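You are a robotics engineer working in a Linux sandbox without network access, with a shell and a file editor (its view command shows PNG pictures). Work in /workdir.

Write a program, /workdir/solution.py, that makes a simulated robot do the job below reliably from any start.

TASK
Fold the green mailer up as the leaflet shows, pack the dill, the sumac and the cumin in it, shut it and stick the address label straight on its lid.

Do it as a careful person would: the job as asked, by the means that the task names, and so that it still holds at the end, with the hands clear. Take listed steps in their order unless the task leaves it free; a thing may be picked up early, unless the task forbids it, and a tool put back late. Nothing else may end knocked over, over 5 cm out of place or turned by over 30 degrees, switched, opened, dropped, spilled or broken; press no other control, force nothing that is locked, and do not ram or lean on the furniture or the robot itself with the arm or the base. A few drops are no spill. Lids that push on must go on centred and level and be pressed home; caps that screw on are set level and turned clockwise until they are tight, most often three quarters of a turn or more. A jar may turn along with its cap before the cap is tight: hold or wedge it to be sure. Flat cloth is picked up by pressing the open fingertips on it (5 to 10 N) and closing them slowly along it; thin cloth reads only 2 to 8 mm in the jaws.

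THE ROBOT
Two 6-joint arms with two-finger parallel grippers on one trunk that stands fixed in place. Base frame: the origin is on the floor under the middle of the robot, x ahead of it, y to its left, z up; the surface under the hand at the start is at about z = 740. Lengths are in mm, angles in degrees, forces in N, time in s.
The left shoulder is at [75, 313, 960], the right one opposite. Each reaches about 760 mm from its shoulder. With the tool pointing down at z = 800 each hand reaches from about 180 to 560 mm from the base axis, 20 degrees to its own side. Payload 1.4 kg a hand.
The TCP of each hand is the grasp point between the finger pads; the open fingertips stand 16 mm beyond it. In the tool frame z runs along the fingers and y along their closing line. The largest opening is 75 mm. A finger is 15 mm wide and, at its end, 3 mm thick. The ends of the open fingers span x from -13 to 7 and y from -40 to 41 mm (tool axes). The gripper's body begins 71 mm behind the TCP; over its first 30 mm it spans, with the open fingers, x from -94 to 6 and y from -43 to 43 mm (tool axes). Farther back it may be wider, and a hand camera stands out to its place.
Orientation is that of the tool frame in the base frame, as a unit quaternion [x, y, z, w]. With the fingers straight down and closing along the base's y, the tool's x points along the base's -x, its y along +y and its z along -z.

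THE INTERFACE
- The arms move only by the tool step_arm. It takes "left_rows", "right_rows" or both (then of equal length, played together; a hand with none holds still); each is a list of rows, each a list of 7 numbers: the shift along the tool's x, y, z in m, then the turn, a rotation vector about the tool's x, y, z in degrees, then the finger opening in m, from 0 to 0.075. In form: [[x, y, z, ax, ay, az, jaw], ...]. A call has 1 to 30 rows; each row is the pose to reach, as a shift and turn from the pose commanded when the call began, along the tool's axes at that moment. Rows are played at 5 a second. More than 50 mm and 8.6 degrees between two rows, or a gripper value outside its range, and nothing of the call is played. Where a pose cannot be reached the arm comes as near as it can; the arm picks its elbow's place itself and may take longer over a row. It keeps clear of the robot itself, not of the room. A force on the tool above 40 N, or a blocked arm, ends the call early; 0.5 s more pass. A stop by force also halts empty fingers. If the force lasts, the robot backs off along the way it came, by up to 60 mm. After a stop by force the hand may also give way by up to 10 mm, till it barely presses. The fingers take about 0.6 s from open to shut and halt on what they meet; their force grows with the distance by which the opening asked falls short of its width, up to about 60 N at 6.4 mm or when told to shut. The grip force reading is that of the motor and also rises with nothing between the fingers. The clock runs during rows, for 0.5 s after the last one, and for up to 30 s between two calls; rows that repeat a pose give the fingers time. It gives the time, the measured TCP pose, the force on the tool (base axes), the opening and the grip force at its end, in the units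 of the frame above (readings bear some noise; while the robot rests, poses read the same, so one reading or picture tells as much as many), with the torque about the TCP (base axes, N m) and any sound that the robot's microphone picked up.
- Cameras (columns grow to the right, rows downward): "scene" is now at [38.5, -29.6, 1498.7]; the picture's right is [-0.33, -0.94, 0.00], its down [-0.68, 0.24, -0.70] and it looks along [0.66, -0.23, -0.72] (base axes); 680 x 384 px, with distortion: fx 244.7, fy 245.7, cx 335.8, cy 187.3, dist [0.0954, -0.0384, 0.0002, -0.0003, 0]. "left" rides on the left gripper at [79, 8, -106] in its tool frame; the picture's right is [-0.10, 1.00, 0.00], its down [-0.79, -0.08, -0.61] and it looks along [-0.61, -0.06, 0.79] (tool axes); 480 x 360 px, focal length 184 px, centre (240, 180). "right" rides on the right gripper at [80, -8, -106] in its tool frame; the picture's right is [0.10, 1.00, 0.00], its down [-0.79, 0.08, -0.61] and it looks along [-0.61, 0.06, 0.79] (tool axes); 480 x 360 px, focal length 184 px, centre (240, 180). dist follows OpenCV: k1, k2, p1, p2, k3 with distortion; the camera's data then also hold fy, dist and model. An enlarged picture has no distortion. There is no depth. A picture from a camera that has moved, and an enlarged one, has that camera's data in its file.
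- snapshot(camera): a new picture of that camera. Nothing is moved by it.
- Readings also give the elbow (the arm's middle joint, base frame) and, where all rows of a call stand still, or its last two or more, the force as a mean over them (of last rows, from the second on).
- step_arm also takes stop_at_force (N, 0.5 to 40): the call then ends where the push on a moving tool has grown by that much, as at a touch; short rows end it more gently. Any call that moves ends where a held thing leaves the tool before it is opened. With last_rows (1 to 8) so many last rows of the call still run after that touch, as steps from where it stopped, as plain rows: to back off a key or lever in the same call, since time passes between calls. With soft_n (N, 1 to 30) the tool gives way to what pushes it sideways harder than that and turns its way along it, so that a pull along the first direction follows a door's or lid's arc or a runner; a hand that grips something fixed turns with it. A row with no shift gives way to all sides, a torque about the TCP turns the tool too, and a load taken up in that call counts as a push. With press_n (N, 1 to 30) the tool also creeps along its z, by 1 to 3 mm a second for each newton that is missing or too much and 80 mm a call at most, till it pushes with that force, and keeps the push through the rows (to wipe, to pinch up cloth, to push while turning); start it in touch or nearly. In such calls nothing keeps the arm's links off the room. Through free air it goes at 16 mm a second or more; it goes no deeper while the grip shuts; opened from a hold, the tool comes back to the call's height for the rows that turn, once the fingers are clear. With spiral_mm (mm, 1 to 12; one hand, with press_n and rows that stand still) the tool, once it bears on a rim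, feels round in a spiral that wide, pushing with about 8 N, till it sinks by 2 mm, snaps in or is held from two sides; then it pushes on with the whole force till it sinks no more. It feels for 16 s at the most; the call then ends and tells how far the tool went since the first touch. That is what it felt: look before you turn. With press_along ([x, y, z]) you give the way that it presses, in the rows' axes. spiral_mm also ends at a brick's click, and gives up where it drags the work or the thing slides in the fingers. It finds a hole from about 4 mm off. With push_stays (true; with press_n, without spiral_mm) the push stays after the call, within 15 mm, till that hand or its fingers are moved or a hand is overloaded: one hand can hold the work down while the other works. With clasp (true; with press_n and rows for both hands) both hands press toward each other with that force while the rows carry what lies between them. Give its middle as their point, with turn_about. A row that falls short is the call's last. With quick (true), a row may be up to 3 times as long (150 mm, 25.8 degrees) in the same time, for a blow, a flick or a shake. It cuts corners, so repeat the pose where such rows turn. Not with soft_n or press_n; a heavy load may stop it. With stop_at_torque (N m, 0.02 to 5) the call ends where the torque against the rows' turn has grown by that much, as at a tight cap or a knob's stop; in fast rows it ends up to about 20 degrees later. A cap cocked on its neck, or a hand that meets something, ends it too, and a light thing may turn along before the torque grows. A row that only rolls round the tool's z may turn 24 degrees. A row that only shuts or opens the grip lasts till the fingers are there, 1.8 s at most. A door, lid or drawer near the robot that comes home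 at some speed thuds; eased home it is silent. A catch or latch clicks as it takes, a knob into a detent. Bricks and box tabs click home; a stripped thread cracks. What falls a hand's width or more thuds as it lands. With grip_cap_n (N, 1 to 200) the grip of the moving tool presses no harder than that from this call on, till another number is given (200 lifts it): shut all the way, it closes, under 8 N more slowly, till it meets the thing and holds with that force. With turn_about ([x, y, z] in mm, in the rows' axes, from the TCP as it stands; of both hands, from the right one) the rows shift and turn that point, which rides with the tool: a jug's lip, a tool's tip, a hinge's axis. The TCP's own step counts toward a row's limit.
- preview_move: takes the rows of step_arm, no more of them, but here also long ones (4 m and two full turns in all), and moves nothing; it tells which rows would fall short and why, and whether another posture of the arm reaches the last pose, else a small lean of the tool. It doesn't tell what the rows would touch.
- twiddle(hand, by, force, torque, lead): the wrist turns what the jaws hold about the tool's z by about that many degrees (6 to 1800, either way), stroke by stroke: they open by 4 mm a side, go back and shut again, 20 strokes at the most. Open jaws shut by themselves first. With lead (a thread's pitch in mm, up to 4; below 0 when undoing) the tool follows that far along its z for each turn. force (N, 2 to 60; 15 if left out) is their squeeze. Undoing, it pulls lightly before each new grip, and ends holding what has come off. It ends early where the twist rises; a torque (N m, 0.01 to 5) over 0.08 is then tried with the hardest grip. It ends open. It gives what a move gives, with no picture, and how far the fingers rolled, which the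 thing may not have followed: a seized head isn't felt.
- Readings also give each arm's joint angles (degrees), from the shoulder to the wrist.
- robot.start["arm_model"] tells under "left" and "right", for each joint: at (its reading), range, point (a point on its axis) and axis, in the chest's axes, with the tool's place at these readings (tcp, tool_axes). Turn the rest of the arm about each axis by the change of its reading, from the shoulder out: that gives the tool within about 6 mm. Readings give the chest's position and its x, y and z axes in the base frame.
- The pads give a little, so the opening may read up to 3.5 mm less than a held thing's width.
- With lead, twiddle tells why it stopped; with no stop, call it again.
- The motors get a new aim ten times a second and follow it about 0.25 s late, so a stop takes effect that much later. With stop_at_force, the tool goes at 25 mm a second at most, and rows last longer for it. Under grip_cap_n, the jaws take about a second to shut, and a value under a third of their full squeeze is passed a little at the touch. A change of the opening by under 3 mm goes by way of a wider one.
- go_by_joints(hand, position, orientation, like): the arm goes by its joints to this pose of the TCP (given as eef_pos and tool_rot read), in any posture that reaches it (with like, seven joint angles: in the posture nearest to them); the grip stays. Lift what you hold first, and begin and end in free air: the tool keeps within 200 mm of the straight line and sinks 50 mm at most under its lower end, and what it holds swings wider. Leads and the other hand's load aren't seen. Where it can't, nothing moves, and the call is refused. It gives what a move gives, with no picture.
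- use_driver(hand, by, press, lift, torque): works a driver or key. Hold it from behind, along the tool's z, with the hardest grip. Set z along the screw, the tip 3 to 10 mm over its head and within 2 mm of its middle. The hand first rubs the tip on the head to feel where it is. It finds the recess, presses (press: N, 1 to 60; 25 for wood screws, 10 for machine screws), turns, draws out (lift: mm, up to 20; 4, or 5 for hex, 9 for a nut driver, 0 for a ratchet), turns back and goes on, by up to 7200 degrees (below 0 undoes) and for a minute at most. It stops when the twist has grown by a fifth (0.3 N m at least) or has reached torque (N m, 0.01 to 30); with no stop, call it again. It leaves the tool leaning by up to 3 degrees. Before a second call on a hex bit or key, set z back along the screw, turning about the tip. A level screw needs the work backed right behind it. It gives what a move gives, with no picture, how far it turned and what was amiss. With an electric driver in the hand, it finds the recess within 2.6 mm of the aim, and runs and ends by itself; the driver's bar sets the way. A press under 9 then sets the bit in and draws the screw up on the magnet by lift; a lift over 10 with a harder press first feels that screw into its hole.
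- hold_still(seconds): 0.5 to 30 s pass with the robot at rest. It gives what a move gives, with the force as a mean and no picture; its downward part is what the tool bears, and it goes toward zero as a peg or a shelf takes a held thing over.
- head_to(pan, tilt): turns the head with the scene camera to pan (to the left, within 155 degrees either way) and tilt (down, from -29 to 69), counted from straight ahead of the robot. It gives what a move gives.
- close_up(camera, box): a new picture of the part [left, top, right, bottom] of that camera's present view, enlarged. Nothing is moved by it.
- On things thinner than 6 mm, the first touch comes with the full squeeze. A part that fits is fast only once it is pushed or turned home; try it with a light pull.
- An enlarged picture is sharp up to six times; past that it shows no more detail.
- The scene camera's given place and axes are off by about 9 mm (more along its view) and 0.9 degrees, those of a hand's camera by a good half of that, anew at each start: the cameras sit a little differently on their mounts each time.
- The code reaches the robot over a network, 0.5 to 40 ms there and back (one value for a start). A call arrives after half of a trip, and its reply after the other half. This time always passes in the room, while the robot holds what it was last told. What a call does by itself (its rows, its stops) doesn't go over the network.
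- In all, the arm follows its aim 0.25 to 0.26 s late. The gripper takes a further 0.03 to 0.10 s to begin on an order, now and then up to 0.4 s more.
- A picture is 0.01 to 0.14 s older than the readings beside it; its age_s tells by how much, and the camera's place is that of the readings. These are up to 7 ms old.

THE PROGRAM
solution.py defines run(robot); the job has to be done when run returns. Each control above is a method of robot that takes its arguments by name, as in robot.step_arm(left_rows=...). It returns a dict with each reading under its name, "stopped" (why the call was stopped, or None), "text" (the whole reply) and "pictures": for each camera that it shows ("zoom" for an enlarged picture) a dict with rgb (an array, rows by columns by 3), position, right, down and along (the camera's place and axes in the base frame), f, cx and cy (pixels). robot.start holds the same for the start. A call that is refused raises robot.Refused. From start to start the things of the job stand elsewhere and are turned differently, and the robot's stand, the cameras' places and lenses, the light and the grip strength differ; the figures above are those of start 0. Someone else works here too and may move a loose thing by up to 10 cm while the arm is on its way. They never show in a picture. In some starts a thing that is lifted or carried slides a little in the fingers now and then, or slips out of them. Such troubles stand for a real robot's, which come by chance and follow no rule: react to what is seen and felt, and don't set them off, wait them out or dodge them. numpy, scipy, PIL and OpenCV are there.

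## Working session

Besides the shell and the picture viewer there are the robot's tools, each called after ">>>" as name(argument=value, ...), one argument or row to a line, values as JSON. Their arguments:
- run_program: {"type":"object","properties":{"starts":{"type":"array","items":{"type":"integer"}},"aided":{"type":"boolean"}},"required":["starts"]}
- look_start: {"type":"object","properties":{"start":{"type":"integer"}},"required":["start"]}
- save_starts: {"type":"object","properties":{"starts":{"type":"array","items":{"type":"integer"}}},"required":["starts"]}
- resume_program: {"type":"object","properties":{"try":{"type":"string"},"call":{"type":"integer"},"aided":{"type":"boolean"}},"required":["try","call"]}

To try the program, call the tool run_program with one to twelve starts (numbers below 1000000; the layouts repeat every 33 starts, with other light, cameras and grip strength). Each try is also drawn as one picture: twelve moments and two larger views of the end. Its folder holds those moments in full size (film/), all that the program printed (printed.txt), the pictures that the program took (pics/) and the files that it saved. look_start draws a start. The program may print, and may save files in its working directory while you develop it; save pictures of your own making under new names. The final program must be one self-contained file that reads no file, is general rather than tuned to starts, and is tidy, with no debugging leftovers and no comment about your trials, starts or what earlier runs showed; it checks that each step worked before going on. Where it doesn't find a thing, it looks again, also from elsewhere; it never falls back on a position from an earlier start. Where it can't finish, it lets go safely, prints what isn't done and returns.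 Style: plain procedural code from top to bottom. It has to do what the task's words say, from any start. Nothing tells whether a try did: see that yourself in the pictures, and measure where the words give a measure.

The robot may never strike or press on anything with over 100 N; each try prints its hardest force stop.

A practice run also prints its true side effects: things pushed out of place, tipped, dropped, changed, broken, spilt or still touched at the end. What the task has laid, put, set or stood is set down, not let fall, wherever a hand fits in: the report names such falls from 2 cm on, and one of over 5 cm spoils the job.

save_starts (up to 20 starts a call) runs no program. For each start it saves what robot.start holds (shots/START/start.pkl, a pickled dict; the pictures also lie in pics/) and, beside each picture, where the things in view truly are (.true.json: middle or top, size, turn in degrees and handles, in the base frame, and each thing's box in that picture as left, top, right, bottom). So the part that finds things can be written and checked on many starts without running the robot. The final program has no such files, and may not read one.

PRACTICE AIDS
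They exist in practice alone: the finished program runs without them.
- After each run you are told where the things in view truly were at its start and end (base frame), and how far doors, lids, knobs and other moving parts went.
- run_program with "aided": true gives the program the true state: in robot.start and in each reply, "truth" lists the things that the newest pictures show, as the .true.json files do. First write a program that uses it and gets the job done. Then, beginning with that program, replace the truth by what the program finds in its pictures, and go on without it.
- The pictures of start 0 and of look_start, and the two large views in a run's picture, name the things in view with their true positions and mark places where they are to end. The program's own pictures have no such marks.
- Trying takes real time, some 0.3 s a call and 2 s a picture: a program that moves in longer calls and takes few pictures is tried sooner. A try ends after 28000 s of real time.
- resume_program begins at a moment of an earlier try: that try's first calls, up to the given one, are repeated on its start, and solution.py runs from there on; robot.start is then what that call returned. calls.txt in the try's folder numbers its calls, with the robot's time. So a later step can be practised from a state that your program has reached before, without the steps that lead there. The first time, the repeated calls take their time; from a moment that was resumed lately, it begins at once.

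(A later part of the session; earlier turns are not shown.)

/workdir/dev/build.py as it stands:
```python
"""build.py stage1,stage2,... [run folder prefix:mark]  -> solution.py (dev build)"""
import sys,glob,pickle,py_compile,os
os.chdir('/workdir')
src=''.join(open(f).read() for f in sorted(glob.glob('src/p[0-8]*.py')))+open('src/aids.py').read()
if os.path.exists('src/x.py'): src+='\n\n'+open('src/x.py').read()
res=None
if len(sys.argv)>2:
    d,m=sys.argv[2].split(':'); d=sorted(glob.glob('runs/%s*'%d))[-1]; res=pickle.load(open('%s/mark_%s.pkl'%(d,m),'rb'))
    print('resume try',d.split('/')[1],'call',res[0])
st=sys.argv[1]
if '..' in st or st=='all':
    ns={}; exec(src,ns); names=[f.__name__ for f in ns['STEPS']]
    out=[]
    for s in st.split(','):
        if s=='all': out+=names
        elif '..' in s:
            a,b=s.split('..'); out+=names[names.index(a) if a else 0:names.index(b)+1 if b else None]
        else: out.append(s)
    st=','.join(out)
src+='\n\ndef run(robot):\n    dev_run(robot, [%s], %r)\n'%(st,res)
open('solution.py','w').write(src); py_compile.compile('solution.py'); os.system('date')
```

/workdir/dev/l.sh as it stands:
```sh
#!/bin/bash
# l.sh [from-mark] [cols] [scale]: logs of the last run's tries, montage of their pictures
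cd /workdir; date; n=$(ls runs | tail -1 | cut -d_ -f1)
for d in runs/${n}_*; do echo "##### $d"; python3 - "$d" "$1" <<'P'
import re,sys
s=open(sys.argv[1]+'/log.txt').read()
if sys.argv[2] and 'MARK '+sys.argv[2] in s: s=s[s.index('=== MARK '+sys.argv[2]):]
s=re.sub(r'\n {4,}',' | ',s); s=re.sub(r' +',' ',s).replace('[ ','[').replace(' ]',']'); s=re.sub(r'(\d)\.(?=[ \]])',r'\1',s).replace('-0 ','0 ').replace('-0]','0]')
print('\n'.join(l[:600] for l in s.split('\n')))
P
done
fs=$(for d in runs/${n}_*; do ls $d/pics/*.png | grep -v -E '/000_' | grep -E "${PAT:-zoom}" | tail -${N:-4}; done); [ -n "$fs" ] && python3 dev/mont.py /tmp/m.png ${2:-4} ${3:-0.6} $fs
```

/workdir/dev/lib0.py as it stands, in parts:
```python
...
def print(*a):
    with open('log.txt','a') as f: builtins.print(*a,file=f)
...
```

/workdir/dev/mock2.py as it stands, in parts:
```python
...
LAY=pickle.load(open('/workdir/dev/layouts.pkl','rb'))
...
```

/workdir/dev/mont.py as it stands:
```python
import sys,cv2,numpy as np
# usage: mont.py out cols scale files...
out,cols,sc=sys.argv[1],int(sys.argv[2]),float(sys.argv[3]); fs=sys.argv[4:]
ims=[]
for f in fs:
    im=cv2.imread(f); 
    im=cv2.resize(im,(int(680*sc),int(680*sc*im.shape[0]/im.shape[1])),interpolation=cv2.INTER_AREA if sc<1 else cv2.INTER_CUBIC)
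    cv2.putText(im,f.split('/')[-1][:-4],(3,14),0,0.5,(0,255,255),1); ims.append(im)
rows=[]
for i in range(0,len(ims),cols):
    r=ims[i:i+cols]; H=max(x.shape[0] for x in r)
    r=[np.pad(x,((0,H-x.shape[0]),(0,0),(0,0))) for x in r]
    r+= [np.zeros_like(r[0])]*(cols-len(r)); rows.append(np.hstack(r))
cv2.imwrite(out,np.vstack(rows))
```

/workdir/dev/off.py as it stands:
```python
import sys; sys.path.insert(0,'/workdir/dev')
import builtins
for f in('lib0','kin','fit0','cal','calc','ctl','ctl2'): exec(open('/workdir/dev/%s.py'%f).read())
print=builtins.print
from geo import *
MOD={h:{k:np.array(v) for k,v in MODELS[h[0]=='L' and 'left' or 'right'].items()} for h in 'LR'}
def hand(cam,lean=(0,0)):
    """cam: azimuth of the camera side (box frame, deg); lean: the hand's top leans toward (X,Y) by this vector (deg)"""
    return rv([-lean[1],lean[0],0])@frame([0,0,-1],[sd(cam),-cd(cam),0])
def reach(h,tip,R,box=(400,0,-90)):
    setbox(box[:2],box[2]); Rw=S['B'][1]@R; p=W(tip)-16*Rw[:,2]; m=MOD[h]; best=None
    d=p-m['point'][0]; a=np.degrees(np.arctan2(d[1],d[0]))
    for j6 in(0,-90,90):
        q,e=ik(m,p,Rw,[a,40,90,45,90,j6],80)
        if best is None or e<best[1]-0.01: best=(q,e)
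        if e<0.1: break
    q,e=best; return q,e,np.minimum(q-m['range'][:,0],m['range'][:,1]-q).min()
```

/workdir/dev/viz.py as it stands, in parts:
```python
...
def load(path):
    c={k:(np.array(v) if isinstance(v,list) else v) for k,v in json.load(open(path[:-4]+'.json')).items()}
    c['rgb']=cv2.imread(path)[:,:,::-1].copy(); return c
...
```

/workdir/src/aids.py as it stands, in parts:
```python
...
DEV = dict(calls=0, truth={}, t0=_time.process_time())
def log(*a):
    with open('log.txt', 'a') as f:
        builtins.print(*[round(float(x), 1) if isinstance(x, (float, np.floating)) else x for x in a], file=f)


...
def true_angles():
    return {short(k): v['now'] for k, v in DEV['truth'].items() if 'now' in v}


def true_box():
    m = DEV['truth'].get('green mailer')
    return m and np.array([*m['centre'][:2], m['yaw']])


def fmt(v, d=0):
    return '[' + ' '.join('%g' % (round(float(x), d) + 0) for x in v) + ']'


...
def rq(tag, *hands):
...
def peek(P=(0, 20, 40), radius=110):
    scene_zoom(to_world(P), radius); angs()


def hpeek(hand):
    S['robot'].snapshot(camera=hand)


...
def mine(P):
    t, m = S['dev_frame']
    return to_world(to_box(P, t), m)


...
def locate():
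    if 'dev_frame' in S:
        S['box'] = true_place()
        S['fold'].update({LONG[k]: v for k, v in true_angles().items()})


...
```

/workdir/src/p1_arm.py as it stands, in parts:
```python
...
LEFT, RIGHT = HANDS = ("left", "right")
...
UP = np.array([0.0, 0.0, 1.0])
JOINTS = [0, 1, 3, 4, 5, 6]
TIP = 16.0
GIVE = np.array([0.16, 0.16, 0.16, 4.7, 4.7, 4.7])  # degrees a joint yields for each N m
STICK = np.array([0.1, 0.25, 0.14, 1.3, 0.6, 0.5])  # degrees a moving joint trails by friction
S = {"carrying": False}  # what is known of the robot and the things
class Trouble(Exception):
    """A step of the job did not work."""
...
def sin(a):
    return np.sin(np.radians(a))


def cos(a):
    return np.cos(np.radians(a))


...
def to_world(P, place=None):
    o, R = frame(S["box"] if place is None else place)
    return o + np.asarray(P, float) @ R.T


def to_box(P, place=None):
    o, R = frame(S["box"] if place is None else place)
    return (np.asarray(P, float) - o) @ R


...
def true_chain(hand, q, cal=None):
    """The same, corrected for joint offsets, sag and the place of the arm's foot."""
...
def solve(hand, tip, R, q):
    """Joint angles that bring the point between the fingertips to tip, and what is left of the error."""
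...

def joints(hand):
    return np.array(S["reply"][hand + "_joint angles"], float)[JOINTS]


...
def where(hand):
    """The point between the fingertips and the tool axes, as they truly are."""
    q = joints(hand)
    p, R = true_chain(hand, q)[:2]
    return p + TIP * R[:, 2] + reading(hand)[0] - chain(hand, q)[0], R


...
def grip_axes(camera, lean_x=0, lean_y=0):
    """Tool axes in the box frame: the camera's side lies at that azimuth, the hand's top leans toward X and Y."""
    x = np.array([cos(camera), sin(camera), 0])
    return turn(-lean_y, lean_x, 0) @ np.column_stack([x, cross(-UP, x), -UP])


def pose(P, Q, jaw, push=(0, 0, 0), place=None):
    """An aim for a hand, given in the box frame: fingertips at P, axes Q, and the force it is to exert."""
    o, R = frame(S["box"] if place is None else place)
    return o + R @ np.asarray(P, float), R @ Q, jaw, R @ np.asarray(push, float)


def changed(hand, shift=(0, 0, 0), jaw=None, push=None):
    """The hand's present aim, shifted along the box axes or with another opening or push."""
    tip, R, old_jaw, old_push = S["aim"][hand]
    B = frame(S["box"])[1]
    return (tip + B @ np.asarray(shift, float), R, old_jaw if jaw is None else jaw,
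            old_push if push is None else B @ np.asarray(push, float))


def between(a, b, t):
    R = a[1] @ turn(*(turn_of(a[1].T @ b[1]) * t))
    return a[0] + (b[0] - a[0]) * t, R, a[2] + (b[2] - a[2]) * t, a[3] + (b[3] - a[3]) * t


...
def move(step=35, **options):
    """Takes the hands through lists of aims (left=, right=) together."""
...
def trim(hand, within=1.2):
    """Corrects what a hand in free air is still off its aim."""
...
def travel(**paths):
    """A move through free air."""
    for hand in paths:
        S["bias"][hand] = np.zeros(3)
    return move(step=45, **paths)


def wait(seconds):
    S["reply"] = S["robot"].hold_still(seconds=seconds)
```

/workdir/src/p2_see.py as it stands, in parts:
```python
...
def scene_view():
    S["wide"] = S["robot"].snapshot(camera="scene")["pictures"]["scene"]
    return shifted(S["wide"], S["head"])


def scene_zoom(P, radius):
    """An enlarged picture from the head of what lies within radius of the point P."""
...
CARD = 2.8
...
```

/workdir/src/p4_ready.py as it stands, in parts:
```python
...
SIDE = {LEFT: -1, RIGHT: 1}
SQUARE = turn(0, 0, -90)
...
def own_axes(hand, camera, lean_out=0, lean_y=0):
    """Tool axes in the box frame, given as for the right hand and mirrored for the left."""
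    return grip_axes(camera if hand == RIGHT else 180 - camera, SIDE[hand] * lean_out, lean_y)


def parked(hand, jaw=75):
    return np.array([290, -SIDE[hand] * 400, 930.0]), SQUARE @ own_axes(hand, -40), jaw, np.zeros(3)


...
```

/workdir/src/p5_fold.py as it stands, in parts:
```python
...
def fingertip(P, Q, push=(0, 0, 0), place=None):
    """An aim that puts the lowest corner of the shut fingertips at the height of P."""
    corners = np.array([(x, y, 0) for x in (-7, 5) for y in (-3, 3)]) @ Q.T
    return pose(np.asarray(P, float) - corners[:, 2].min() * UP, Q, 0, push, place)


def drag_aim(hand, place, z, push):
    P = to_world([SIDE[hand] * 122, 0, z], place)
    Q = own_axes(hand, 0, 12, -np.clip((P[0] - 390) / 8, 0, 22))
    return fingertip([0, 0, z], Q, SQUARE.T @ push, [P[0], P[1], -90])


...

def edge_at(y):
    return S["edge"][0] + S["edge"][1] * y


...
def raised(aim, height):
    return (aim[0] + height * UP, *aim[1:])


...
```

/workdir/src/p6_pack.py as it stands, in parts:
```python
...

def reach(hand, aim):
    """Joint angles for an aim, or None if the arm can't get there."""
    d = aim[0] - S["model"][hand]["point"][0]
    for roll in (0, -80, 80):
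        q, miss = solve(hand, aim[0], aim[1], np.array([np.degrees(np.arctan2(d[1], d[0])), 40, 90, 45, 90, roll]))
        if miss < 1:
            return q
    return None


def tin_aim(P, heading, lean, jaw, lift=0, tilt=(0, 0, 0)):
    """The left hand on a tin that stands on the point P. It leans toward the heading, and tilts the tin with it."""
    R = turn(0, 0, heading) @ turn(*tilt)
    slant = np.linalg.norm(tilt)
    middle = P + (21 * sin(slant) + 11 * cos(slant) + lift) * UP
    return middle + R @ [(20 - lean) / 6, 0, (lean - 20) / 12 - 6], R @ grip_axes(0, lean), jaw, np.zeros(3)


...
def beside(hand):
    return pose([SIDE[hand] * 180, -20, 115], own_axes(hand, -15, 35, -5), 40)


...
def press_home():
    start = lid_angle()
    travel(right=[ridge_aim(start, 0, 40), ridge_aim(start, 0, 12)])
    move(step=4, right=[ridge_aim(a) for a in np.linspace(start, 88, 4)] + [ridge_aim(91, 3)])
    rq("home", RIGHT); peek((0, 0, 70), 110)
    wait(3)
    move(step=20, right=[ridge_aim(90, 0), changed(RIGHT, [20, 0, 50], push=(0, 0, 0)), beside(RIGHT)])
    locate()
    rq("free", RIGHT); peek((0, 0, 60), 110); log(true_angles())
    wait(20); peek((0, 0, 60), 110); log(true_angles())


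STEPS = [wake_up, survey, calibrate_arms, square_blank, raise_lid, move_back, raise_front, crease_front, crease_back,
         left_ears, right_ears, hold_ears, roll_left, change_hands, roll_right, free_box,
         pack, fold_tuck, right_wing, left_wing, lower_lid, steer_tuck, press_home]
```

```bash
cd /workdir && python3 - <<'E'
s=open('src/p6_pack.py').read()
a=s.index('def reach'); b=s.index('def tin_aim')
s=s[:a]+s[b:]
steps=s[s.index('STEPS = ['):]
s=s[:s.index('\n\nSTEPS = [')]
s=s.replace("    wait(20); peek((0, 0, 60), 110); log(true_angles())\n","    wait(5); peek((0, 0, 60), 110); log(true_angles())\n")
open('src/p6_pack.py','w').write(s)
open('src/p7_label.py','w').write('''

# ---------------------------------------------------------------- the label

FEEDER = 75.0  # the label's height over the table
LID = 55.5
SPOT = np.array([19.0, 2.0])  # where the leaflet shows the label's middle
HELD = 8.0  # so much of the label's end is pinched
FREE = 70 - HELD


def feeder_aim(place, camera, lean, jaw, y=0, z=0, back=0):
    Q = grip_axes(camera, 0, -lean)
    return pose(np.array([0, HELD - 35 + y, FEEDER + z]) - back * Q[:, 2], Q, jaw, place=place)


def label_approach(place):
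    """The camera's side and the flattest lean with which the right hand gets at the label's free end."""
    for lean in range(70, 29, -5):
        for camera in (0, 180):
            ways = [feeder_aim(place, camera, lean, 30, *way) for way in ((0, 0, 0), (0, 0, 35), (0, 70, 25), (10, 70, 0))]
            if all(reach(RIGHT, aim) is not None for aim in ways):
                return camera, lean
    raise Trouble("the label is out of reach")


def turn_for_label():
    camera = label_approach(find_label())[0]
    drag(np.array([435, np.clip(S["box"][1], -20, 40), -90 if camera == 0 else -62]), SHUT_HOLD)
    travel(left=[beside(LEFT)], right=[raised(beside(RIGHT), 60)])


def take_label():
    place = find_label()
    camera, lean = S["label grip"] = label_approach(place)
    log("label", place, camera, lean)

    def aim(*way):
        return feeder_aim(place, camera, lean, *way)

    def lpeek():
        scene_zoom(to_world([0, 0, 90], place), 70); hpeek(RIGHT); log_label()

    swing(RIGHT, aim(30, 0, 70, 25))
    move(step=20, right=[aim(30, 0, 0, 35), aim(30, 0, 0, 22)])
    trim(RIGHT)
    move(step=6, right=[aim(30)])
    trim(RIGHT)
    lpeek()
    move(right=[aim(jaw) for jaw in (20, 12, 6, 0, 0, 0)])
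    rq("pinched", RIGHT); lpeek()
    move(step=5, right=[aim(0, 8, 17)])
    lpeek()
    move(step=5, right=[aim(0, 20, 45), aim(0, 10, 70)])
    rq("peeled", RIGHT); lpeek()


def laying_aim(camera, lean, slope, gap=0, jaw=0, out=0):
    """The right hand holding the label so that its far end is on its spot and it rises at that slope."""
    P = [SPOT[0], SPOT[1] + 35 - FREE * cos(slope) - out, LID + gap + FREE * sin(slope)]
    return pose(P, grip_axes(camera, 0, -lean), jaw)


def presser(x, y, gap=0, push=0):
    return fingertip([SPOT[0] + x, SPOT[1] + y, LID + gap], own_axes(LEFT, 0, 42, 0), -push * UP)


def lay_label():
    camera = S["label grip"][0]
    locate()
    lean = next(lean for lean in range(70, 29, -5) if all(reach(RIGHT, laying_aim(camera, lean, 10, gap)) is not None for gap in (0, 70)))
    log("lean", lean)

    def lpeek():
        peek((19, 0, 70), 70); hpeek(RIGHT); log_label()

    swing(RIGHT, laying_aim(camera, lean, 90 - lean, 50))
    move(step=12, right=[laying_aim(camera, lean, 90 - lean, 22)])
    trim(RIGHT)
    lpeek()
    move(step=4, right=[laying_aim(camera, lean, 90 - lean, 0)])
    lpeek()
    move(step=4, right=[laying_aim(camera, lean, slope) for slope in np.linspace(90 - lean, 7, 3)])
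    rq("laid", RIGHT); lpeek()
    travel(left=[presser(-90, 20, 50), presser(0, 22, 14)])
    move(step=5, left=[presser(0, 22), presser(0, 22, 0, 4), presser(0, 3, 0, 4), presser(0, 3, 0, 8)])
    rq("pinned", *HANDS); lpeek()
    move(right=[laying_aim(camera, lean, 7, 3, 7)] * 3)
    lpeek()
    move(step=4, right=[laying_aim(camera, lean, 7, 3, 7, 25)])
    rq("drawn", *HANDS); lpeek()
    travel(right=[laying_aim(camera, lean, 7, 50, 7, 30)])
    swing(RIGHT, parked(RIGHT))
    move(step=8, left=[presser(0, 3, 0, 4), presser(0, -31, 0, 4), presser(0, -31, 12)])
    for x in (-16, 16):
        move(step=10, left=[presser(x, 5, 12), presser(x, 5), presser(x, 5, 0, 4), presser(x, 32, 0, 4), presser(x, -31, 0, 4), presser(x, -31, 12)])
    travel(left=[presser(-40, -30, 50), parked(LEFT)])
    locate()
    lpeek(); log(true_angles())


'''+steps.replace("press_home]","press_home,\n         turn_for_label, take_label, lay_label]"))

s=open('src/p1_arm.py').read()
s=s.replace('''def joints(hand):''','''def reach(hand, aim):
    """Joint angles for an aim, or None if the arm can't get there clear of the robot's own platform."""
    d = aim[0] - S["model"][hand]["point"][0]
    for roll in (0, -80, 80):
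        q, miss = solve(hand, aim[0], aim[1], np.array([np.degrees(np.arctan2(d[1], d[0])), 40, 90, 45, 90, roll]))
        wrist = true_chain(hand, q)[2][3:]
        if miss < 1 and (np.linalg.norm(np.maximum(wrist[:, ::2] - PLATFORM, 0), axis=1) > 56).all():
            return q
    return None


def joints(hand):''')
s=s.replace('''TIP = 16.0
''','''TIP = 16.0
PLATFORM = np.array([160.0, 880.0])  # front and top of what the arms stand on
''')
s=s.replace('''def wait(seconds):''','''def swing(hand, aim):
    """A wide move through free air, along a straight line in the joints' angles that doesn't dip."""
    start, goal, path = S["q"][hand], reach(hand, aim), []
    if goal is None:
        raise Trouble(f"a pose is out of the {hand} arm's reach")
    for t in np.linspace(0, 1, 9)[1:-1]:
        p, R = true_chain(hand, start + (goal - start) * t)[:2]
        tip, straight = p + TIP * R[:, 2], between(S["aim"][hand], aim, t)
        path.append((np.r_[tip[:2], max(tip[2], straight[0][2])], R, *straight[2:]))
    travel(**{hand: path + [aim]})


def wait(seconds):''')
open('src/p1_arm.py','w').write(s)

s=open('src/p5_fold.py').read()
a=s.index('def drag_aim'); b=s.index('def edge_at')
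s=s[:a]+'''# Where the fingertips press to drag the mailer (outward, height), how far the hands lean out and how hard they press.
FLAT_HOLD, SHUT_HOLD = (122, CARD, 12, 10), (68, 55.5, 33, 4)


def drag(goal, hold=FLAT_HOLD):
    """Slides the mailer over the table with both hands' fingertips pressed on it."""
    out, height, lean, press = hold
    held, none, down = S["box"], np.zeros(3), -press * UP

    def aim(hand, place, gap=0, push=none):
        P = to_world([SIDE[hand] * out, 0, 0], place)
        Q = own_axes(hand, 0, lean, -np.clip((P[0] - 390) / 8, 0, 22))
        return fingertip([0, 0, height + gap], Q, SQUARE.T @ push, [P[0], P[1], -90])

    travel(**{hand: [aim(hand, held, gap) for gap in (110 - height, 12)] for hand in HANDS})
    move(step=6, **{hand: [aim(hand, held), aim(hand, held, 0, down)] for hand in HANDS})
    for _ in range(4):
        error, path = goal - S["box"], {}
        if (np.abs(error) < [3, 10, 2]).all():
            break
        for hand in HANDS:
            way = aim(hand, held + error)[0] - aim(hand, held)[0]
            pull = press / 4 * way / max(np.linalg.norm(way), 12)
            path[hand] = [aim(hand, held + error * t, 0, down + pull) for t in (0, 0.33, 0.67, 1, 1)]
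        move(step=10, **path)
        held, S["box"] = held + error, goal
        locate()
        log("dragged", S["box"] - goal)
    feet = {hand: np.r_[where(hand)[0][:2], S["aim"][hand][0][2]] for hand in HANDS}
    move(step=25, **{hand: [(feet[hand] + z * UP, S["aim"][hand][1], 0, push) for z, push in ((0, down), (4, none), (60, none))]
                     for hand in HANDS})
    locate()
    rq("off", *HANDS)


'''+s[b:]
open('src/p5_fold.py','w').write(s)
open('src/aids.py','a').write('''

def find_label():
    if 'wide' in S and 'dev_frame' in S: scene_view()
    t = DEV['truth']['address label']
    return np.r_[mine(np.array(t['centre']))[:2], t['yaw'] - S['dev_frame'][0][2] + S['dev_frame'][1][2]]


def log_label():
    t = DEV['truth']['address label']
    log('     label', fmt(to_box(mine(np.array(t['centre'])))), 'yaw', t['yaw'] - true_box()[2], 'tilt', t['tilt'], 'z', fmt(np.array(t['foot_top_z']) - 740), {k: v for k, v in t.items() if k not in ('name', 'centre', 'size', 'yaw', 'tilt', 'foot_top_z', 'box')} or '')
''')
E
cat dev/mock2.py dev/mockx.py; python3 dev/build.py all
```

```text
"""dry run of the dev build on a kinematic stand-in: mock2.py start [start ...]"""
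import sys
src=open('/workdir/dev/mock.py').read().split("if __name__")[0]; exec(src)
LAY=pickle.load(open('/workdir/dev/layouts.pkl','rb'))
class M2(Mock):
    def go_by_joints(s,hand,position,orientation): s.c[hand]=(np.array(position),Rot.from_quat(orientation).as_matrix()); return s.reply()
os.makedirs('/tmp/mock',exist_ok=True); os.chdir('/tmp/mock')
for st in map(int,sys.argv[1:]):
    os.system('rm -f *'); ns={}; exec(open('/workdir/solution.py').read(),ns); m=M2(st); del m.start['truth']; m.r.pop('truth'); Z=ns['S']
    def survey(): Z['box']=LAY[st]['place'].astype(float); Z['edge']=np.array([LAY[st]['edge'][0],0.]); Z['wide']=m.start['pictures']['scene']
    def nop(*a,**k): pass
    ns['survey']=survey
    for k in('calibration_shot','finish_calibration','locate_flat','locate','rq','peek','hpeek','trim'): ns[k]=nop
    def mark(name): print('  --',name,m.n) if len(sys.argv)==2 else 0
    ns['mark']=mark
    if os.path.exists('/workdir/dev/mockx.py'): exec(open('/workdir/dev/mockx.py').read())
    print('START',st); ns['run'](m); print('calls',m.n,'clock',round(m.r['clock']),flush=True)
    os.system('grep -A12 -E "Traceback|File " log.txt | tail -12; grep -E "UNREACH|TROUBLE" log.txt | head -8')
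def both(**k): return {h+' '+n.replace('_',' '):v for h in ('left','right') for n,v in k.items()}
AFTER={'raise_lid':{'back':43,'lid':0},'raise_front':{'front':60},'crease_front':{'front':80},'crease_back':{'back':79},
 'hold_ears':{'back':85,'front':87},'fold_tuck':{'tuck':72},'right_wing':{'right wing':85},'left_wing':{'left wing':85},'shut':{'lid':90,'tuck':90,'left wing':90,'right wing':90}}
for _h in ('left','right'): AFTER['roll_'+_h]={_h+' outer':90,_h+' top':82,_h+' inner':98,_h+' back ear':90,_h+' front ear':90}
def mark(name):
    if len(sys.argv)==2: print('  --',name,m.n,round(m.r['clock']))
    Z['fold'].update(AFTER.get(name,{}))
ns['mark']=mark
ns['see']=nop; ns['angs']=nop; ns['scene_zoom']=nop; ns['true_angles']=lambda:{'lwt':90,'rwt':90}
def find_tins(): return {n:np.array(LAY[st]['T'][n]['centre'])-[0,0,11] for n in ns['TINS']}
ns['find_tins']=find_tins
def wrap_(name,after):
    f=ns[name]
    def g(*a,**k): r=f(*a,**k); after(*a,**k); return r
    ns[name]=g
wrap_('fold_ear',lambda h,w:Z['fold'].update({h+' '+w+' ear':84}))
wrap_('drag',lambda goal:Z.update(box=np.array(goal)))
_travel=ns['travel']; _step=m.step_arm; SHORT={v:k for k,v in ns['LONG'].items()}
def travel(**p):
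    m.free=list(p); _travel(**p); m.free=None
m.free=None; ns['travel']=travel
def card(h,p,R,j):
    B=ns['frame'](Z['box'])[1]
    D=[d for d in dists({SHORT[k]:v for k,v in Z['fold'].items()},{h[0].upper():(ns['to_box'](p+16*R[:,2]),B.T@R,j)},3) if d[2]!='table']
    return D[0] if D else None
m.card=card
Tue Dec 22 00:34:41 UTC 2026
```

```bash
cd /workdir && python3 - <<'E'
s=open('dev/mockx.py').read()
s=s.replace("'shut':{'lid':90","'lower_lid':{'lid':44},'steer_tuck':{'lid':70,'tuck':100},'press_home':{'lid':90").replace("lambda goal:Z","lambda goal,*a:Z")
s+='''
def find_label(): T=LAY[st]['T']['address label']; return np.array([*T['centre'][:2],T['yaw']],float)
ns['find_label']=find_label; ns['log_label']=nop
'''
open('dev/mockx.py','w').write(s)
E
time python3 dev/mock2.py 27 2>&1 | cut -c1-170 | tail -32
```

```text
call 122 arms -13 wrist wrist row 24
call 123 arms -14 wrist wrist row 1
call 124 arms -14 wrist wrist row 1
call 125 arms -14 wrist wrist row 0
  -- roll_right 125 310
call 126 arms -14 wrist wrist row 0
call 127 arms -13 wrist wrist row 0
call 129 left body 7 camc row 4
  -- free_box 130 318
  -- pack 154 369
  -- fold_tuck 166 393
  -- right_wing 180 416
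  -- left_wing 194 439
call 200 card (-0.8, 'Rfinm', 'tuck') row 0/3
  -- lower_lid 200 459
  -- steer_tuck 215 484
  -- press_home 218 504
  -- turn_for_label 223 512
call 225 right body -8 wrist row 3
call 226 right body -7 wrist row 0
call 227 right body -1 wrist row 0
call 228 right body 4 wrist row 0
  -- take_label 229 524
call 232 right body 1 wrist row 5
call 233 right body -9 wrist row 4
call 236 right body -6 wrist row 0
call 237 right body -20 wrist row 6
call 238 right body -2 wrist row 0
call 239 hands (-9.8, 'Lbody', 'Rfinm') row 2
call 239 arms 0 bodyc bodyc row 3
  -- lay_label 243 557
calls 243 clock 557
real	0m21.409s
user	0m21.433s
sys	0m0.099s
```

```bash
cd /workdir && grep -n -B3 -A12 "body" dev/mock.py | head -70; grep -E "label|lean" /tmp/mock/log.txt
```

```text
6-    return np.linalg.norm(P-c-s*e,axis=1).min()
7-def caps(m,q):
8-    P,Q,p,ax=fk(m,q); w=P+Q@[-44,0,-110]
9:    return [('upper',p[1],p[2],40),('fore',p[2],p[3],38),('wrist',p[3],p[4],70),('yawm',p[4]-ax[4]*30,p[4]+ax[4]*80*np.sign((p[5]-p[4])@ax[4]),35),('roll',p[5],w,34),('camc',P+Q@[-20,0,-125],P+Q@[88,0,-118],24),('bodyc',P+Q@[-70,0,-90],P+Q@[-20,0,-90],40)]
10-def armgap(ml,ql,mr,qr):
11-    return min((segd(a[1],a[2],b[1],b[2])-a[3]-b[3],a[0],b[0]) for a in caps(ml,ql) for b in caps(mr,qr))
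12:def bodygap(m,q):
13-    out=[]
14-    for n,a,b,r in caps(m,q)[1:]:
15-        P=a+np.linspace(0,1,8)[:,None]*(b-a); out.append((np.linalg.norm(np.maximum(np.c_[P[:,0]-160,np.abs(P[:,1])-440,P[:,2]-880],0),axis=1).min()-r,n))
16-    return min(out)
17-class Mock:
18-    class Refused(Exception): pass
19-    def __init__(s,st):
20-        s.start=pickle.load(open('/workdir/shots/%d/start.pkl'%st,'rb')); t=json.load(open('/workdir/shots/%d/pics/000_scene.true.json'%st))
21-        s.start['truth']=t; s.r={k:v for k,v in s.start.items() if k!='pictures'}; s.n=0
22-        s.m={h:arm_model(s.start,h) for h in HANDS}; s.q={h:np.array(s.start[h+'_joint angles'])[JI] for h in HANDS}
23-        s.c={h:(np.array(s.start[h+'_eef_pos']),Rot.from_quat(s.start[h+'_tool_rot']).as_matrix()) for h in HANDS}; s.j={h:75 for h in HANDS}
24-    def reply(s): return dict(copy.deepcopy(s.r),text='',stopped=None)
--
39-                if e>1: w(h+'ik',-e,'%s ik %.1f q %s'%(h,e,s.q[h]))
40-                D=getattr(s,'free',None) and h in s.free and s.card(h,p,R,s.j[h])
41-                if D: w(h+'c',D[0],'card %s row %d/%d'%(D,i,n))
42:                g=bodygap(s.m[h],s.q[h])
43:                if g[0]<15: w(h+'b',g[0],'%s body %.0f %s row %d'%(h,*g,i))
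44-            g=armgap(s.m['left'],s.q['left'],s.m['right'],s.q['right'])
45-            if g[0]<15: w('a',g[0],'arms %.0f %s %s row %d'%(*g,i))
46-            D=[d for d in dists(None,{h[0].upper():(s.c[h][0]+16*s.c[h][1][:,2]-[0,0,740],s.c[h][1],s.j[h]) for h in HANDS},12) if not(d[2]=='table' and d[1][1:4] in('tip','fin'))]
47-            if D: w('h',D[0][0],'hands %s row %d'%(D[0],i))
48-        for v in warn.values(): print('call',s.n,v[1])
49-        for h in rows:
50-            q=s.q[h]; s.r[h+'_eef_pos']=s.c[h][0].tolist(); s.r[h+'_tool_rot']=Rot.from_matrix(s.c[h][1]).as_quat().tolist(); s.r[h+'_joint angles']=[q[0],q[1],0,*q[2:]]; s.r[h+'_opening']=s.j[h]
51-        s.r['clock']+=n*.2+.5
52-        return s.reply()
53-if __name__=='__main__':
54-    os.makedirs('/tmp/mock',exist_ok=True); os.chdir('/tmp/mock'); os.system('rm -f *')
55-    m=Mock(int(sys.argv[1])); runpy.run_path('/workdir/solution.py')['run'](m); print('calls',m.n,'clock',round(m.r['clock']))
label [ 474. -328.  -94.] 0 65
lean 70
```

```bash
cd /workdir && python3 - <<'E'
s=open('src/p7_label.py').read()
s=s.replace("    travel(right=[laying_aim(camera, lean, 7, 50, 7, 30)])\n","    travel(right=[changed(RIGHT, [110, 0, 45])])\n")
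open('src/p7_label.py','w').write(s)
E
python3 dev/build.py all; python3 dev/mock2.py 27 2>&1 | cut -c1-170 | tail -8;  python3 dev/build.py fold_tuck.. 046_start27:pack
```

```text
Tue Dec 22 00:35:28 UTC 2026
  -- take_label 229 524
call 232 right body 1 wrist row 5
call 233 right body -9 wrist row 4
call 236 right body -6 wrist row 0
call 237 right body -20 wrist row 6
call 238 right body -11 wrist row 0
  -- lay_label 243 558
calls 243 clock 558
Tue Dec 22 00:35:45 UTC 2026
resume try 046_start27 call 273
```

>>> resume_program(
  try="046_start27",
  call=273,
  aided=true,
)

```text
start 27: the program ran to its end; ended at 678 s after 196 calls; force stops 0; side effects: parcel lid is still touched; parcel flap is still touched; picture: runs/056_start27/film.png
truly, at the start (base frame, mm): green mailer middle [412.0, 40.0, 741.0], turned -95.0 degrees; dill middle [583.0, 469.0, 759.0], turned 109.0 degrees; green mailer inside top [416.0, 40.0, 743.0], turned -95.0 degrees; sumac middle [503.0, 441.0, 759.0], turned 109.0 degrees; cumin middle [422.0, 414.0, 759.0], turned 109.0 degrees; address label middle [474.0, -328.0, 815.0], turned -94.0 degrees; label feeder middle [521.0, -331.0, 777.0], turned -94.0 degrees; green mailer right inner wall middle [397.0, -138.0, 741.0], turned to 0.0 degrees (shut 90.0, open 0.0); green mailer right wall top middle [399.0, -109.0, 741.0], turned to -0.0 degrees (shut 90.0, open 0.0); white parcel board middle [503.0, 441.0, 744.0], turned 109.0 degrees; green mailer right outer wall middle [402.0, -79.0, 741.0], turned to -0.0 degrees (shut 90.0, open 0.0); green mailer right front ear middle [332.0, -63.0, 741.0], turned to -0.0 degrees (shut 90.0, open 0.0); green mailer right back ear middle [474.0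, -75.0, 741.0], turned to 0.0 degrees (shut 90.0, open 0.0)
truly, at the end (base frame, mm): green mailer middle [428.0, 26.0, 741.0], turned -85.0 degrees; dill middle [437.0, -18.0, 754.0], turned 33.0 degrees; sumac middle [432.0, 27.0, 754.0], turned 35.0 degrees; cumin middle [430.0, 77.0, 754.0], turned 34.0 degrees; address label middle [474.0, -328.0, 815.0], turned -94.0 degrees; green mailer lid middle [428.0, 26.0, 798.0], turned to 84.4 degrees (shut 90.0, open 0.0); green mailer tuck flap middle [364.0, 20.0, 790.0], turned to 33.7 degrees (shut 90.0, open 0.0); green mailer front wall middle [379.0, 21.0, 768.0], turned to 84.0 degrees (shut 90.0, open 0.0); green mailer back wall middle [474.0, 29.0, 768.0], turned to 91.5 degrees (shut 90.0, open 0.0); green mailer right lid wing middle [434.0, -57.0, 779.0], turned to 88.6 degrees (shut 90.0, open 0.0); green mailer right wall top middle [436.0, -64.0, 795.0], turned to 80.4 degrees (shut 90.0, open 0.0); green mailer right front ear middle [407.0, -67.0, 768.0], turned to 89.3 degrees (shut 90.0, open 0.0); green mailer right inner wall middle [435.0, -60.0, 770.0], turned to 98.7 degrees (shut 90.0, open 0.0); green mailer left lid wing middle [420.0, 108.0, 779.0], turned to 88.6 degrees (shut 90.0, open 0.0); green mailer right outer wall middle [436.0, -68.0, 768.0], turned to 89.5 degrees (shut 90.0, open 0.0); green mailer left wall top middle [421.0, 116.0, 795.0], turned to 82.2 degrees (shut 90.0, open 0.0)
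truly, parts that move: green mailer right inner wall turns from 90 (shut) to 0 (open) degrees: 0 at the start, 0 to 98.8 on the way, 98.7 at the end; green mailer right wall top turns from 90 (shut) to 0 (open) degrees: -0 at the start, -0 to 80.4 on the way, 80.4 at the end; green mailer right outer wall turns from 90 (shut) to 0 (open) degrees: -0 at the start, -0 to 89.5 on the way, 89.5 at the end; green mailer right front ear turns from 90 (shut) to 0 (open) degrees: -0 at the start, -0 to 89.4 on the way, 89.3 at the end; green mailer right back ear turns from 90 (shut) to 0 (open) degrees: 0 at the start, 0 to 0 on the way, 0 at the end; green mailer left wall top turns from 90 (shut) to 0 (open) degrees: 82.3 at the start, 82.2 to 82.3 on the way, 82.2 at the end; green mailer left outer wall turns from 90 (shut) to 0 (open) degrees: 89.4 at the start, 89.4 to 89.5 on the way, 89.5 at the end; green mailer left lid wing turns from 90 (shut) to 0 (open) degrees: 0.1 at the start, 0.1 to 149.7 on the way, 88.6 at the end
```

```bash
cd /workdir && N=16 dev/l.sh "" 4 0.55 | sed 's/op2\.[0-9] g5[0-9]//g; s/| off\[[-0-9 ]*\]//g' | cut -c1-220 | sed '1,/MARK left_wing/{/ let /!d}'
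```

```text
#307 t493 let L[-179 -24 113] e[1 -1 -2] F[0 4 0] op40.4 g0 R[157 -45 172] e[2 -4 -2] F[-1 3 1] | lid=-4 tuck=71 box[401 30 -86]
#339 t524 let L[-108 -53 113] e[-3 -4 0] F[3 2 0] op39.3 g0 R[179 -15 116] e[-2 5 1] F[0 4 -1] op41.0 g0 | bw=88 rwg=87
#370 t556 let L[-181 -15 116] e[0 0 1] F[1 3 -1] op40.3 g0 R[107 -51 110] e[3 -5 -3] F[-1 4 -1] op39.4 g0 | bw=86 lwg=85
#376 t566 ready R[-16 48 143] e[-1 -4 -4] F[-1 1 10] | lid=3 tuck=90
#379 t575 lid R[-15 -45 76] e[0 -1 -1] F[1 0 4] | bw=92 lwg=88 lid=77 rwg=88 tuck=71
#382 t579 let R[104 -42 153] e[-1 2 1] F[1 3 -1] | lid=44
=== MARK lower_lid 383 t579
#390 t591 ready L[1 56 29] e[1 1 -1] F[3 4 -1] op60.3 g0 R[4 -58 115] e[-1 0 0] F[0 0 3]
#392 t593 steer [0 0.5 -0.5] [0 0 0] L[1 54 29] e[1 1 -1] F[2 5 -2] op60.3 g0 R[5 -56 86] e[0 -1 0] F[0 -1 3] | lid=52 tuck=82
#394 t594 steer [0 1.2 -0.6] [0.1 -0.1 0] L[1 54 30] e[1 1 0] F[2 6 -2] op60.3 g0 R[4 -52 83] e[-1 0 2] F[3 -4 3] | tuck=89 box[405 30 -83] off[1 2 1] 
#396 t596 steer [0 1.8 -0.8] [0.1 -0.3 -0.3] L[0 53 29] e[0 0 -1] F[-1 0 -2] op60.3 g0 R[4 -48 77] e[-1 0 -1] F[1 -3 3] | tuck=98
#398 t597 steer [0 2.4 -0.9] [0.2 -0.4 -0.1] L[0 53 29] e[0 0 -1] F[-1 1 -2] op60.3 g0 R[5 -42 75] e[0 0 0] F[2 -5 2] | tuck=106
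#400 t598 steer [0 3 -1.1] [0.1 -0.5 -0.2] L[0 53 30] e[0 0 0] F[0 3 -2] op60.3 g0 R[5 -35 74] e[0 2 1] F[2 -3 2] | tuck=116 off[1 2 1] 
#402 t599 steer [0 3.2 -1.1] [-0.2 -0.6 -0.5] L[0 52 30] e[0 -1 0] F[-2 -1 0] op60.3 g0 R[4 -36 72] e[-1 0 0] F[0 -2 3]
#404 t600 steer [0 3.3 -1.2] [-0.1 -0.7 -0.5] L[0 51 31] e[0 -2 1] F[-2 -1 -1] op60.3 g0 R[5 -37 65] e[0 -1 -1] F[0 0 3] | lid=46 tuck=111
#406 t601 steer [0 3.6 -1.2] [0 -0.6 -0.4] L[0 51 31] e[0 -2 1] F[-2 -1 -1] op60.3 g0 R[5 -36 59] e[0 1 0] F[1 -2 4] | lid=49 tuck=112
#408 t603 steer [0 3.7 -1.2] [-0.2 -0.5 -0.4] L[-1 51 31] e[-1 -2 1] F[2 4 1] op60.5 g0 R[5 -35 54] e[0 4 3] F[1 -1 4]
#410 t604 steer [0 3.5 -1.2] [-0.8 -0.6 -0.9] L[-1 51 30] e[-1 -2 0] F[0 1 0] op60.5 g0 R[3 -34 52] e[-2 5 6] F[3 -4 5] r[2 1 -1] | tuck=115
#413 t609 away L[-187 -22 161] e[-2 -8 -4] F[0 3 1] op40.5 g0 R[60 -73 93] e[1 -4 -4] F[-2 2 -2] | fw=84 lid=44 tuck=71 box[403 27 -82]
=== MARK steer_tuck 414 t609
#416 t619 home R[-17 -44 61] e[-2 1 4] F[3 0 12] | lid=85 tuck=27
#419 t627 free R[167 -38 117] e[-2 -2 2] F[0 4 0] op40.1 g0 | lid=52 tuck=50 box[408 18 -78]
{'riw': 98.7, 'rwt': 80.4, 'row': 89.5, 'rfe': 89.3, 'rbe': 89.3, 'liw': 96.9, 'lwt': 82.2, 'lfe': 89.3, 'low': 89.5, 'lbe': 89.3, 'bw': 91.5, 'fw': 83.4, 'lwg': 87.7, 'lid': 51.6, 'rwg': 87.7, 'tuck': 49.5}
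{'riw': 98.7, 'rwt': 80.4, 'row': 89.5, 'rfe': 89.3, 'rbe': 89.3, 'liw': 96.9, 'lwt': 82.2, 'lfe': 89.3, 'low': 89.5, 'lbe': 89.3, 'bw': 91.5, 'fw': 83.4, 'lwg': 87.7, 'lid': 51.6, 'rwg': 87.7, 'tuck': 49.5}
=== MARK press_home 422 t632
dragged [-1.9 1.8 3.6]
dragged [-1.9 1.8 3.6]
dragged [-2 0.8 3.6]
dragged [-2 0.8 3.6]
#430 t644 off L[-66 31 123] e[-2 3 4] F[1 0 -1] R[65 0 120] e[-1 0 2] F[0 0 -3] | tuck=45 box[431 19 -87]
=== MARK turn_for_label 431 t645
label [479.7 -333.1 -94.4] 0 60 | label [354 33 75] yaw -7.0 tilt 0 z [75 76] 
#440 t656 pinched R[351 6 76] e[0 1 1] F[-1 0 -3] | label [354 33 72] yaw -7.0 tilt 1 z [68 76] | label [354 33 75] yaw -7.0 tilt 1 z [74 76] 
#446 t661 peeled R[351 13 142] e[-1 -3 -3] F[-1 3 -2] | label [354 33 75] yaw -7.0 tilt 1 z [74 76] 
=== MARK take_label 448 t661
lean 70 | lid=61 box[436 19 -85] off[0 5 2] | label [354 33 75] yaw -9.0 tilt 1 z [74 76] | lid=76 box[440 21 -85] off[-2 9 2] | label [354 33 75] yaw -9.0 tilt 1 z [74 76] 
#458 t670 laid R[17 -23 68] e[-2 1 5] F[2 -1 5] | lid=82 off[-2 9 2]  | label [354 33 75] yaw -9.0 tilt 1 z [74 76] 
#462 t674 pinned L[18 16 63] e[-1 11 4] F[2 4 4] r[3 0 1] R[17 -23 67] e[-2 2 4] F[1 0 4]   | label [354 33 75] yaw -9.0 tilt 1 z [74 76] | lid=84 tuck=33 off[-2 7 2] | label [354 33 75] yaw -9.0 tilt 1 z [74 76] 
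 #468 TEXT right hand out of reach, approached as far as the arm can: row 6 (row 6: the arm would meet the robot's body; short by 4.0 mm and 0.0 degrees)
TROUBLE a move was stopped | box[436 21 -85] off[-2 5 2] 
```

View /tmp/m.png

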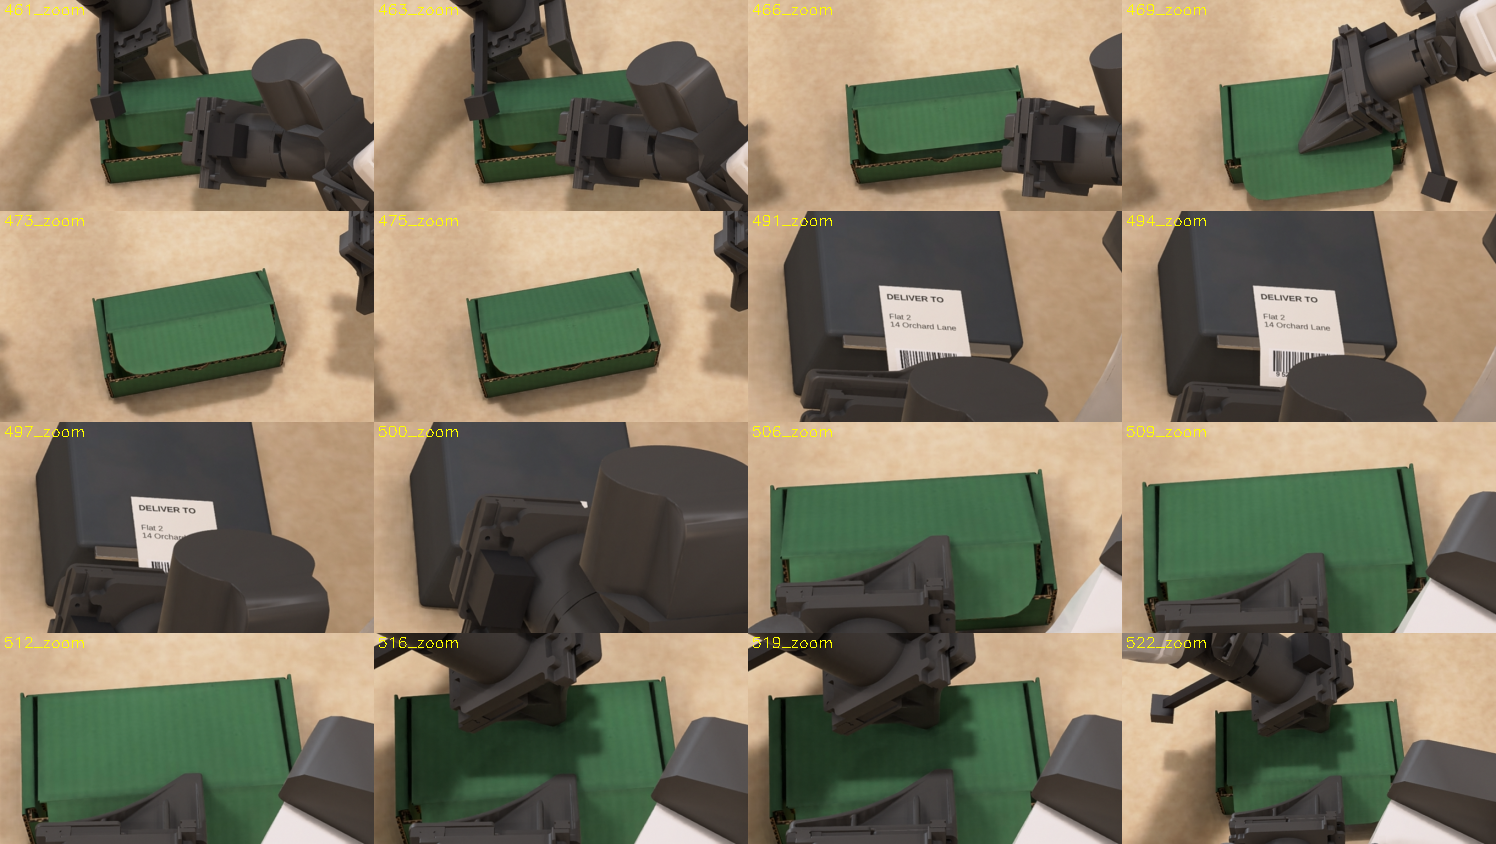

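```bash
cd /workdir && python3 - <<'E'
from PIL import Image
import glob
fs=sorted(glob.glob('runs/056_start27/pics/*_right.png'))[1:4]; print(fs)
W=Image.new('RGB',(1500,500))
for i,f in enumerate(fs): W.paste(Image.open(f).crop((140,80,340,280)).resize((500,500),Image.LANCZOS),(500*i,0))
W.save('/tmp/m.png')
E
python3 -c "
import json;print(json.load(open('/workdir/runs/056_start27/pics/491_zoom.json')).keys())"; ls runs/056_start27/pics | tail -5; grep -n MARK runs/056_start27/log.txt
```

```text
['runs/056_start27/pics/495_right.png', 'runs/056_start27/pics/498_right.png', 'runs/056_start27/pics/501_right.png']
dict_keys(['position', 'right', 'down', 'along', 'f', 'cx', 'cy', 'age_s'])
519_zoom.png
520_right.json
520_right.png
522_zoom.json
522_zoom.png
33:=== MARK fold_tuck 308 t493
58:=== MARK right_wing 340 t524
87:=== MARK left_wing 371 t556
94:=== MARK lower_lid 383 t579
118:=== MARK steer_tuck 414 t609
125:=== MARK press_home 422 t632
132:=== MARK turn_for_label 431 t645
140:=== MARK take_label 448 t661
```

View /tmp/m.png

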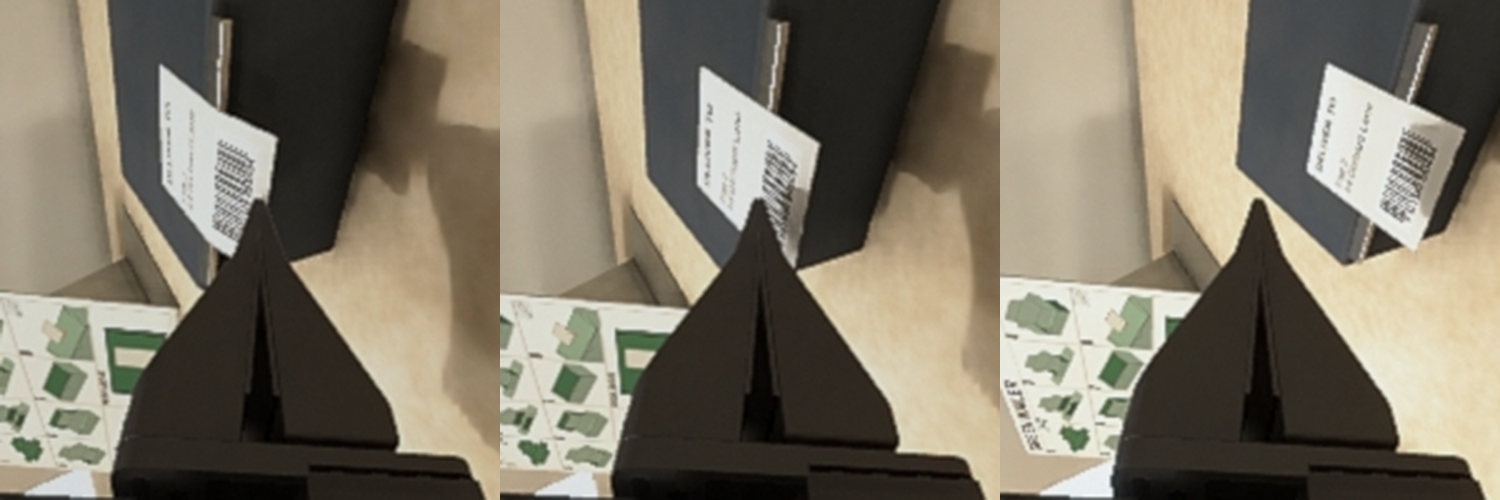

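```bash
cd /workdir && ls runs/056_start27/pics/ | grep -E "^4[89]" | tr '\n' ' '; python3 - <<'E'
from PIL import Image
import glob,json,numpy as np,cv2,sys
fs=sorted(glob.glob('runs/056_start27/pics/*_right.png')); print(fs)
W=Image.new('RGB',(1440,720)); W.paste(Image.open(fs[0]).resize((960,720),Image.LANCZOS),(0,0)); W.save('/tmp/m.png')
E
```

```text
485_scene.json 485_scene.png 491_zoom.json 491_zoom.png 492_right.json 492_right.png 494_zoom.json 494_zoom.png 495_right.json 495_right.png 497_zoom.json 497_zoom.png 498_right.json 498_right.png ['runs/056_start27/pics/492_right.png', 'runs/056_start27/pics/495_right.png', 'runs/056_start27/pics/498_right.png', 'runs/056_start27/pics/501_right.png', 'runs/056_start27/pics/507_right.png', 'runs/056_start27/pics/510_right.png', 'runs/056_start27/pics/513_right.png', 'runs/056_start27/pics/517_right.png', 'runs/056_start27/pics/520_right.png']
```

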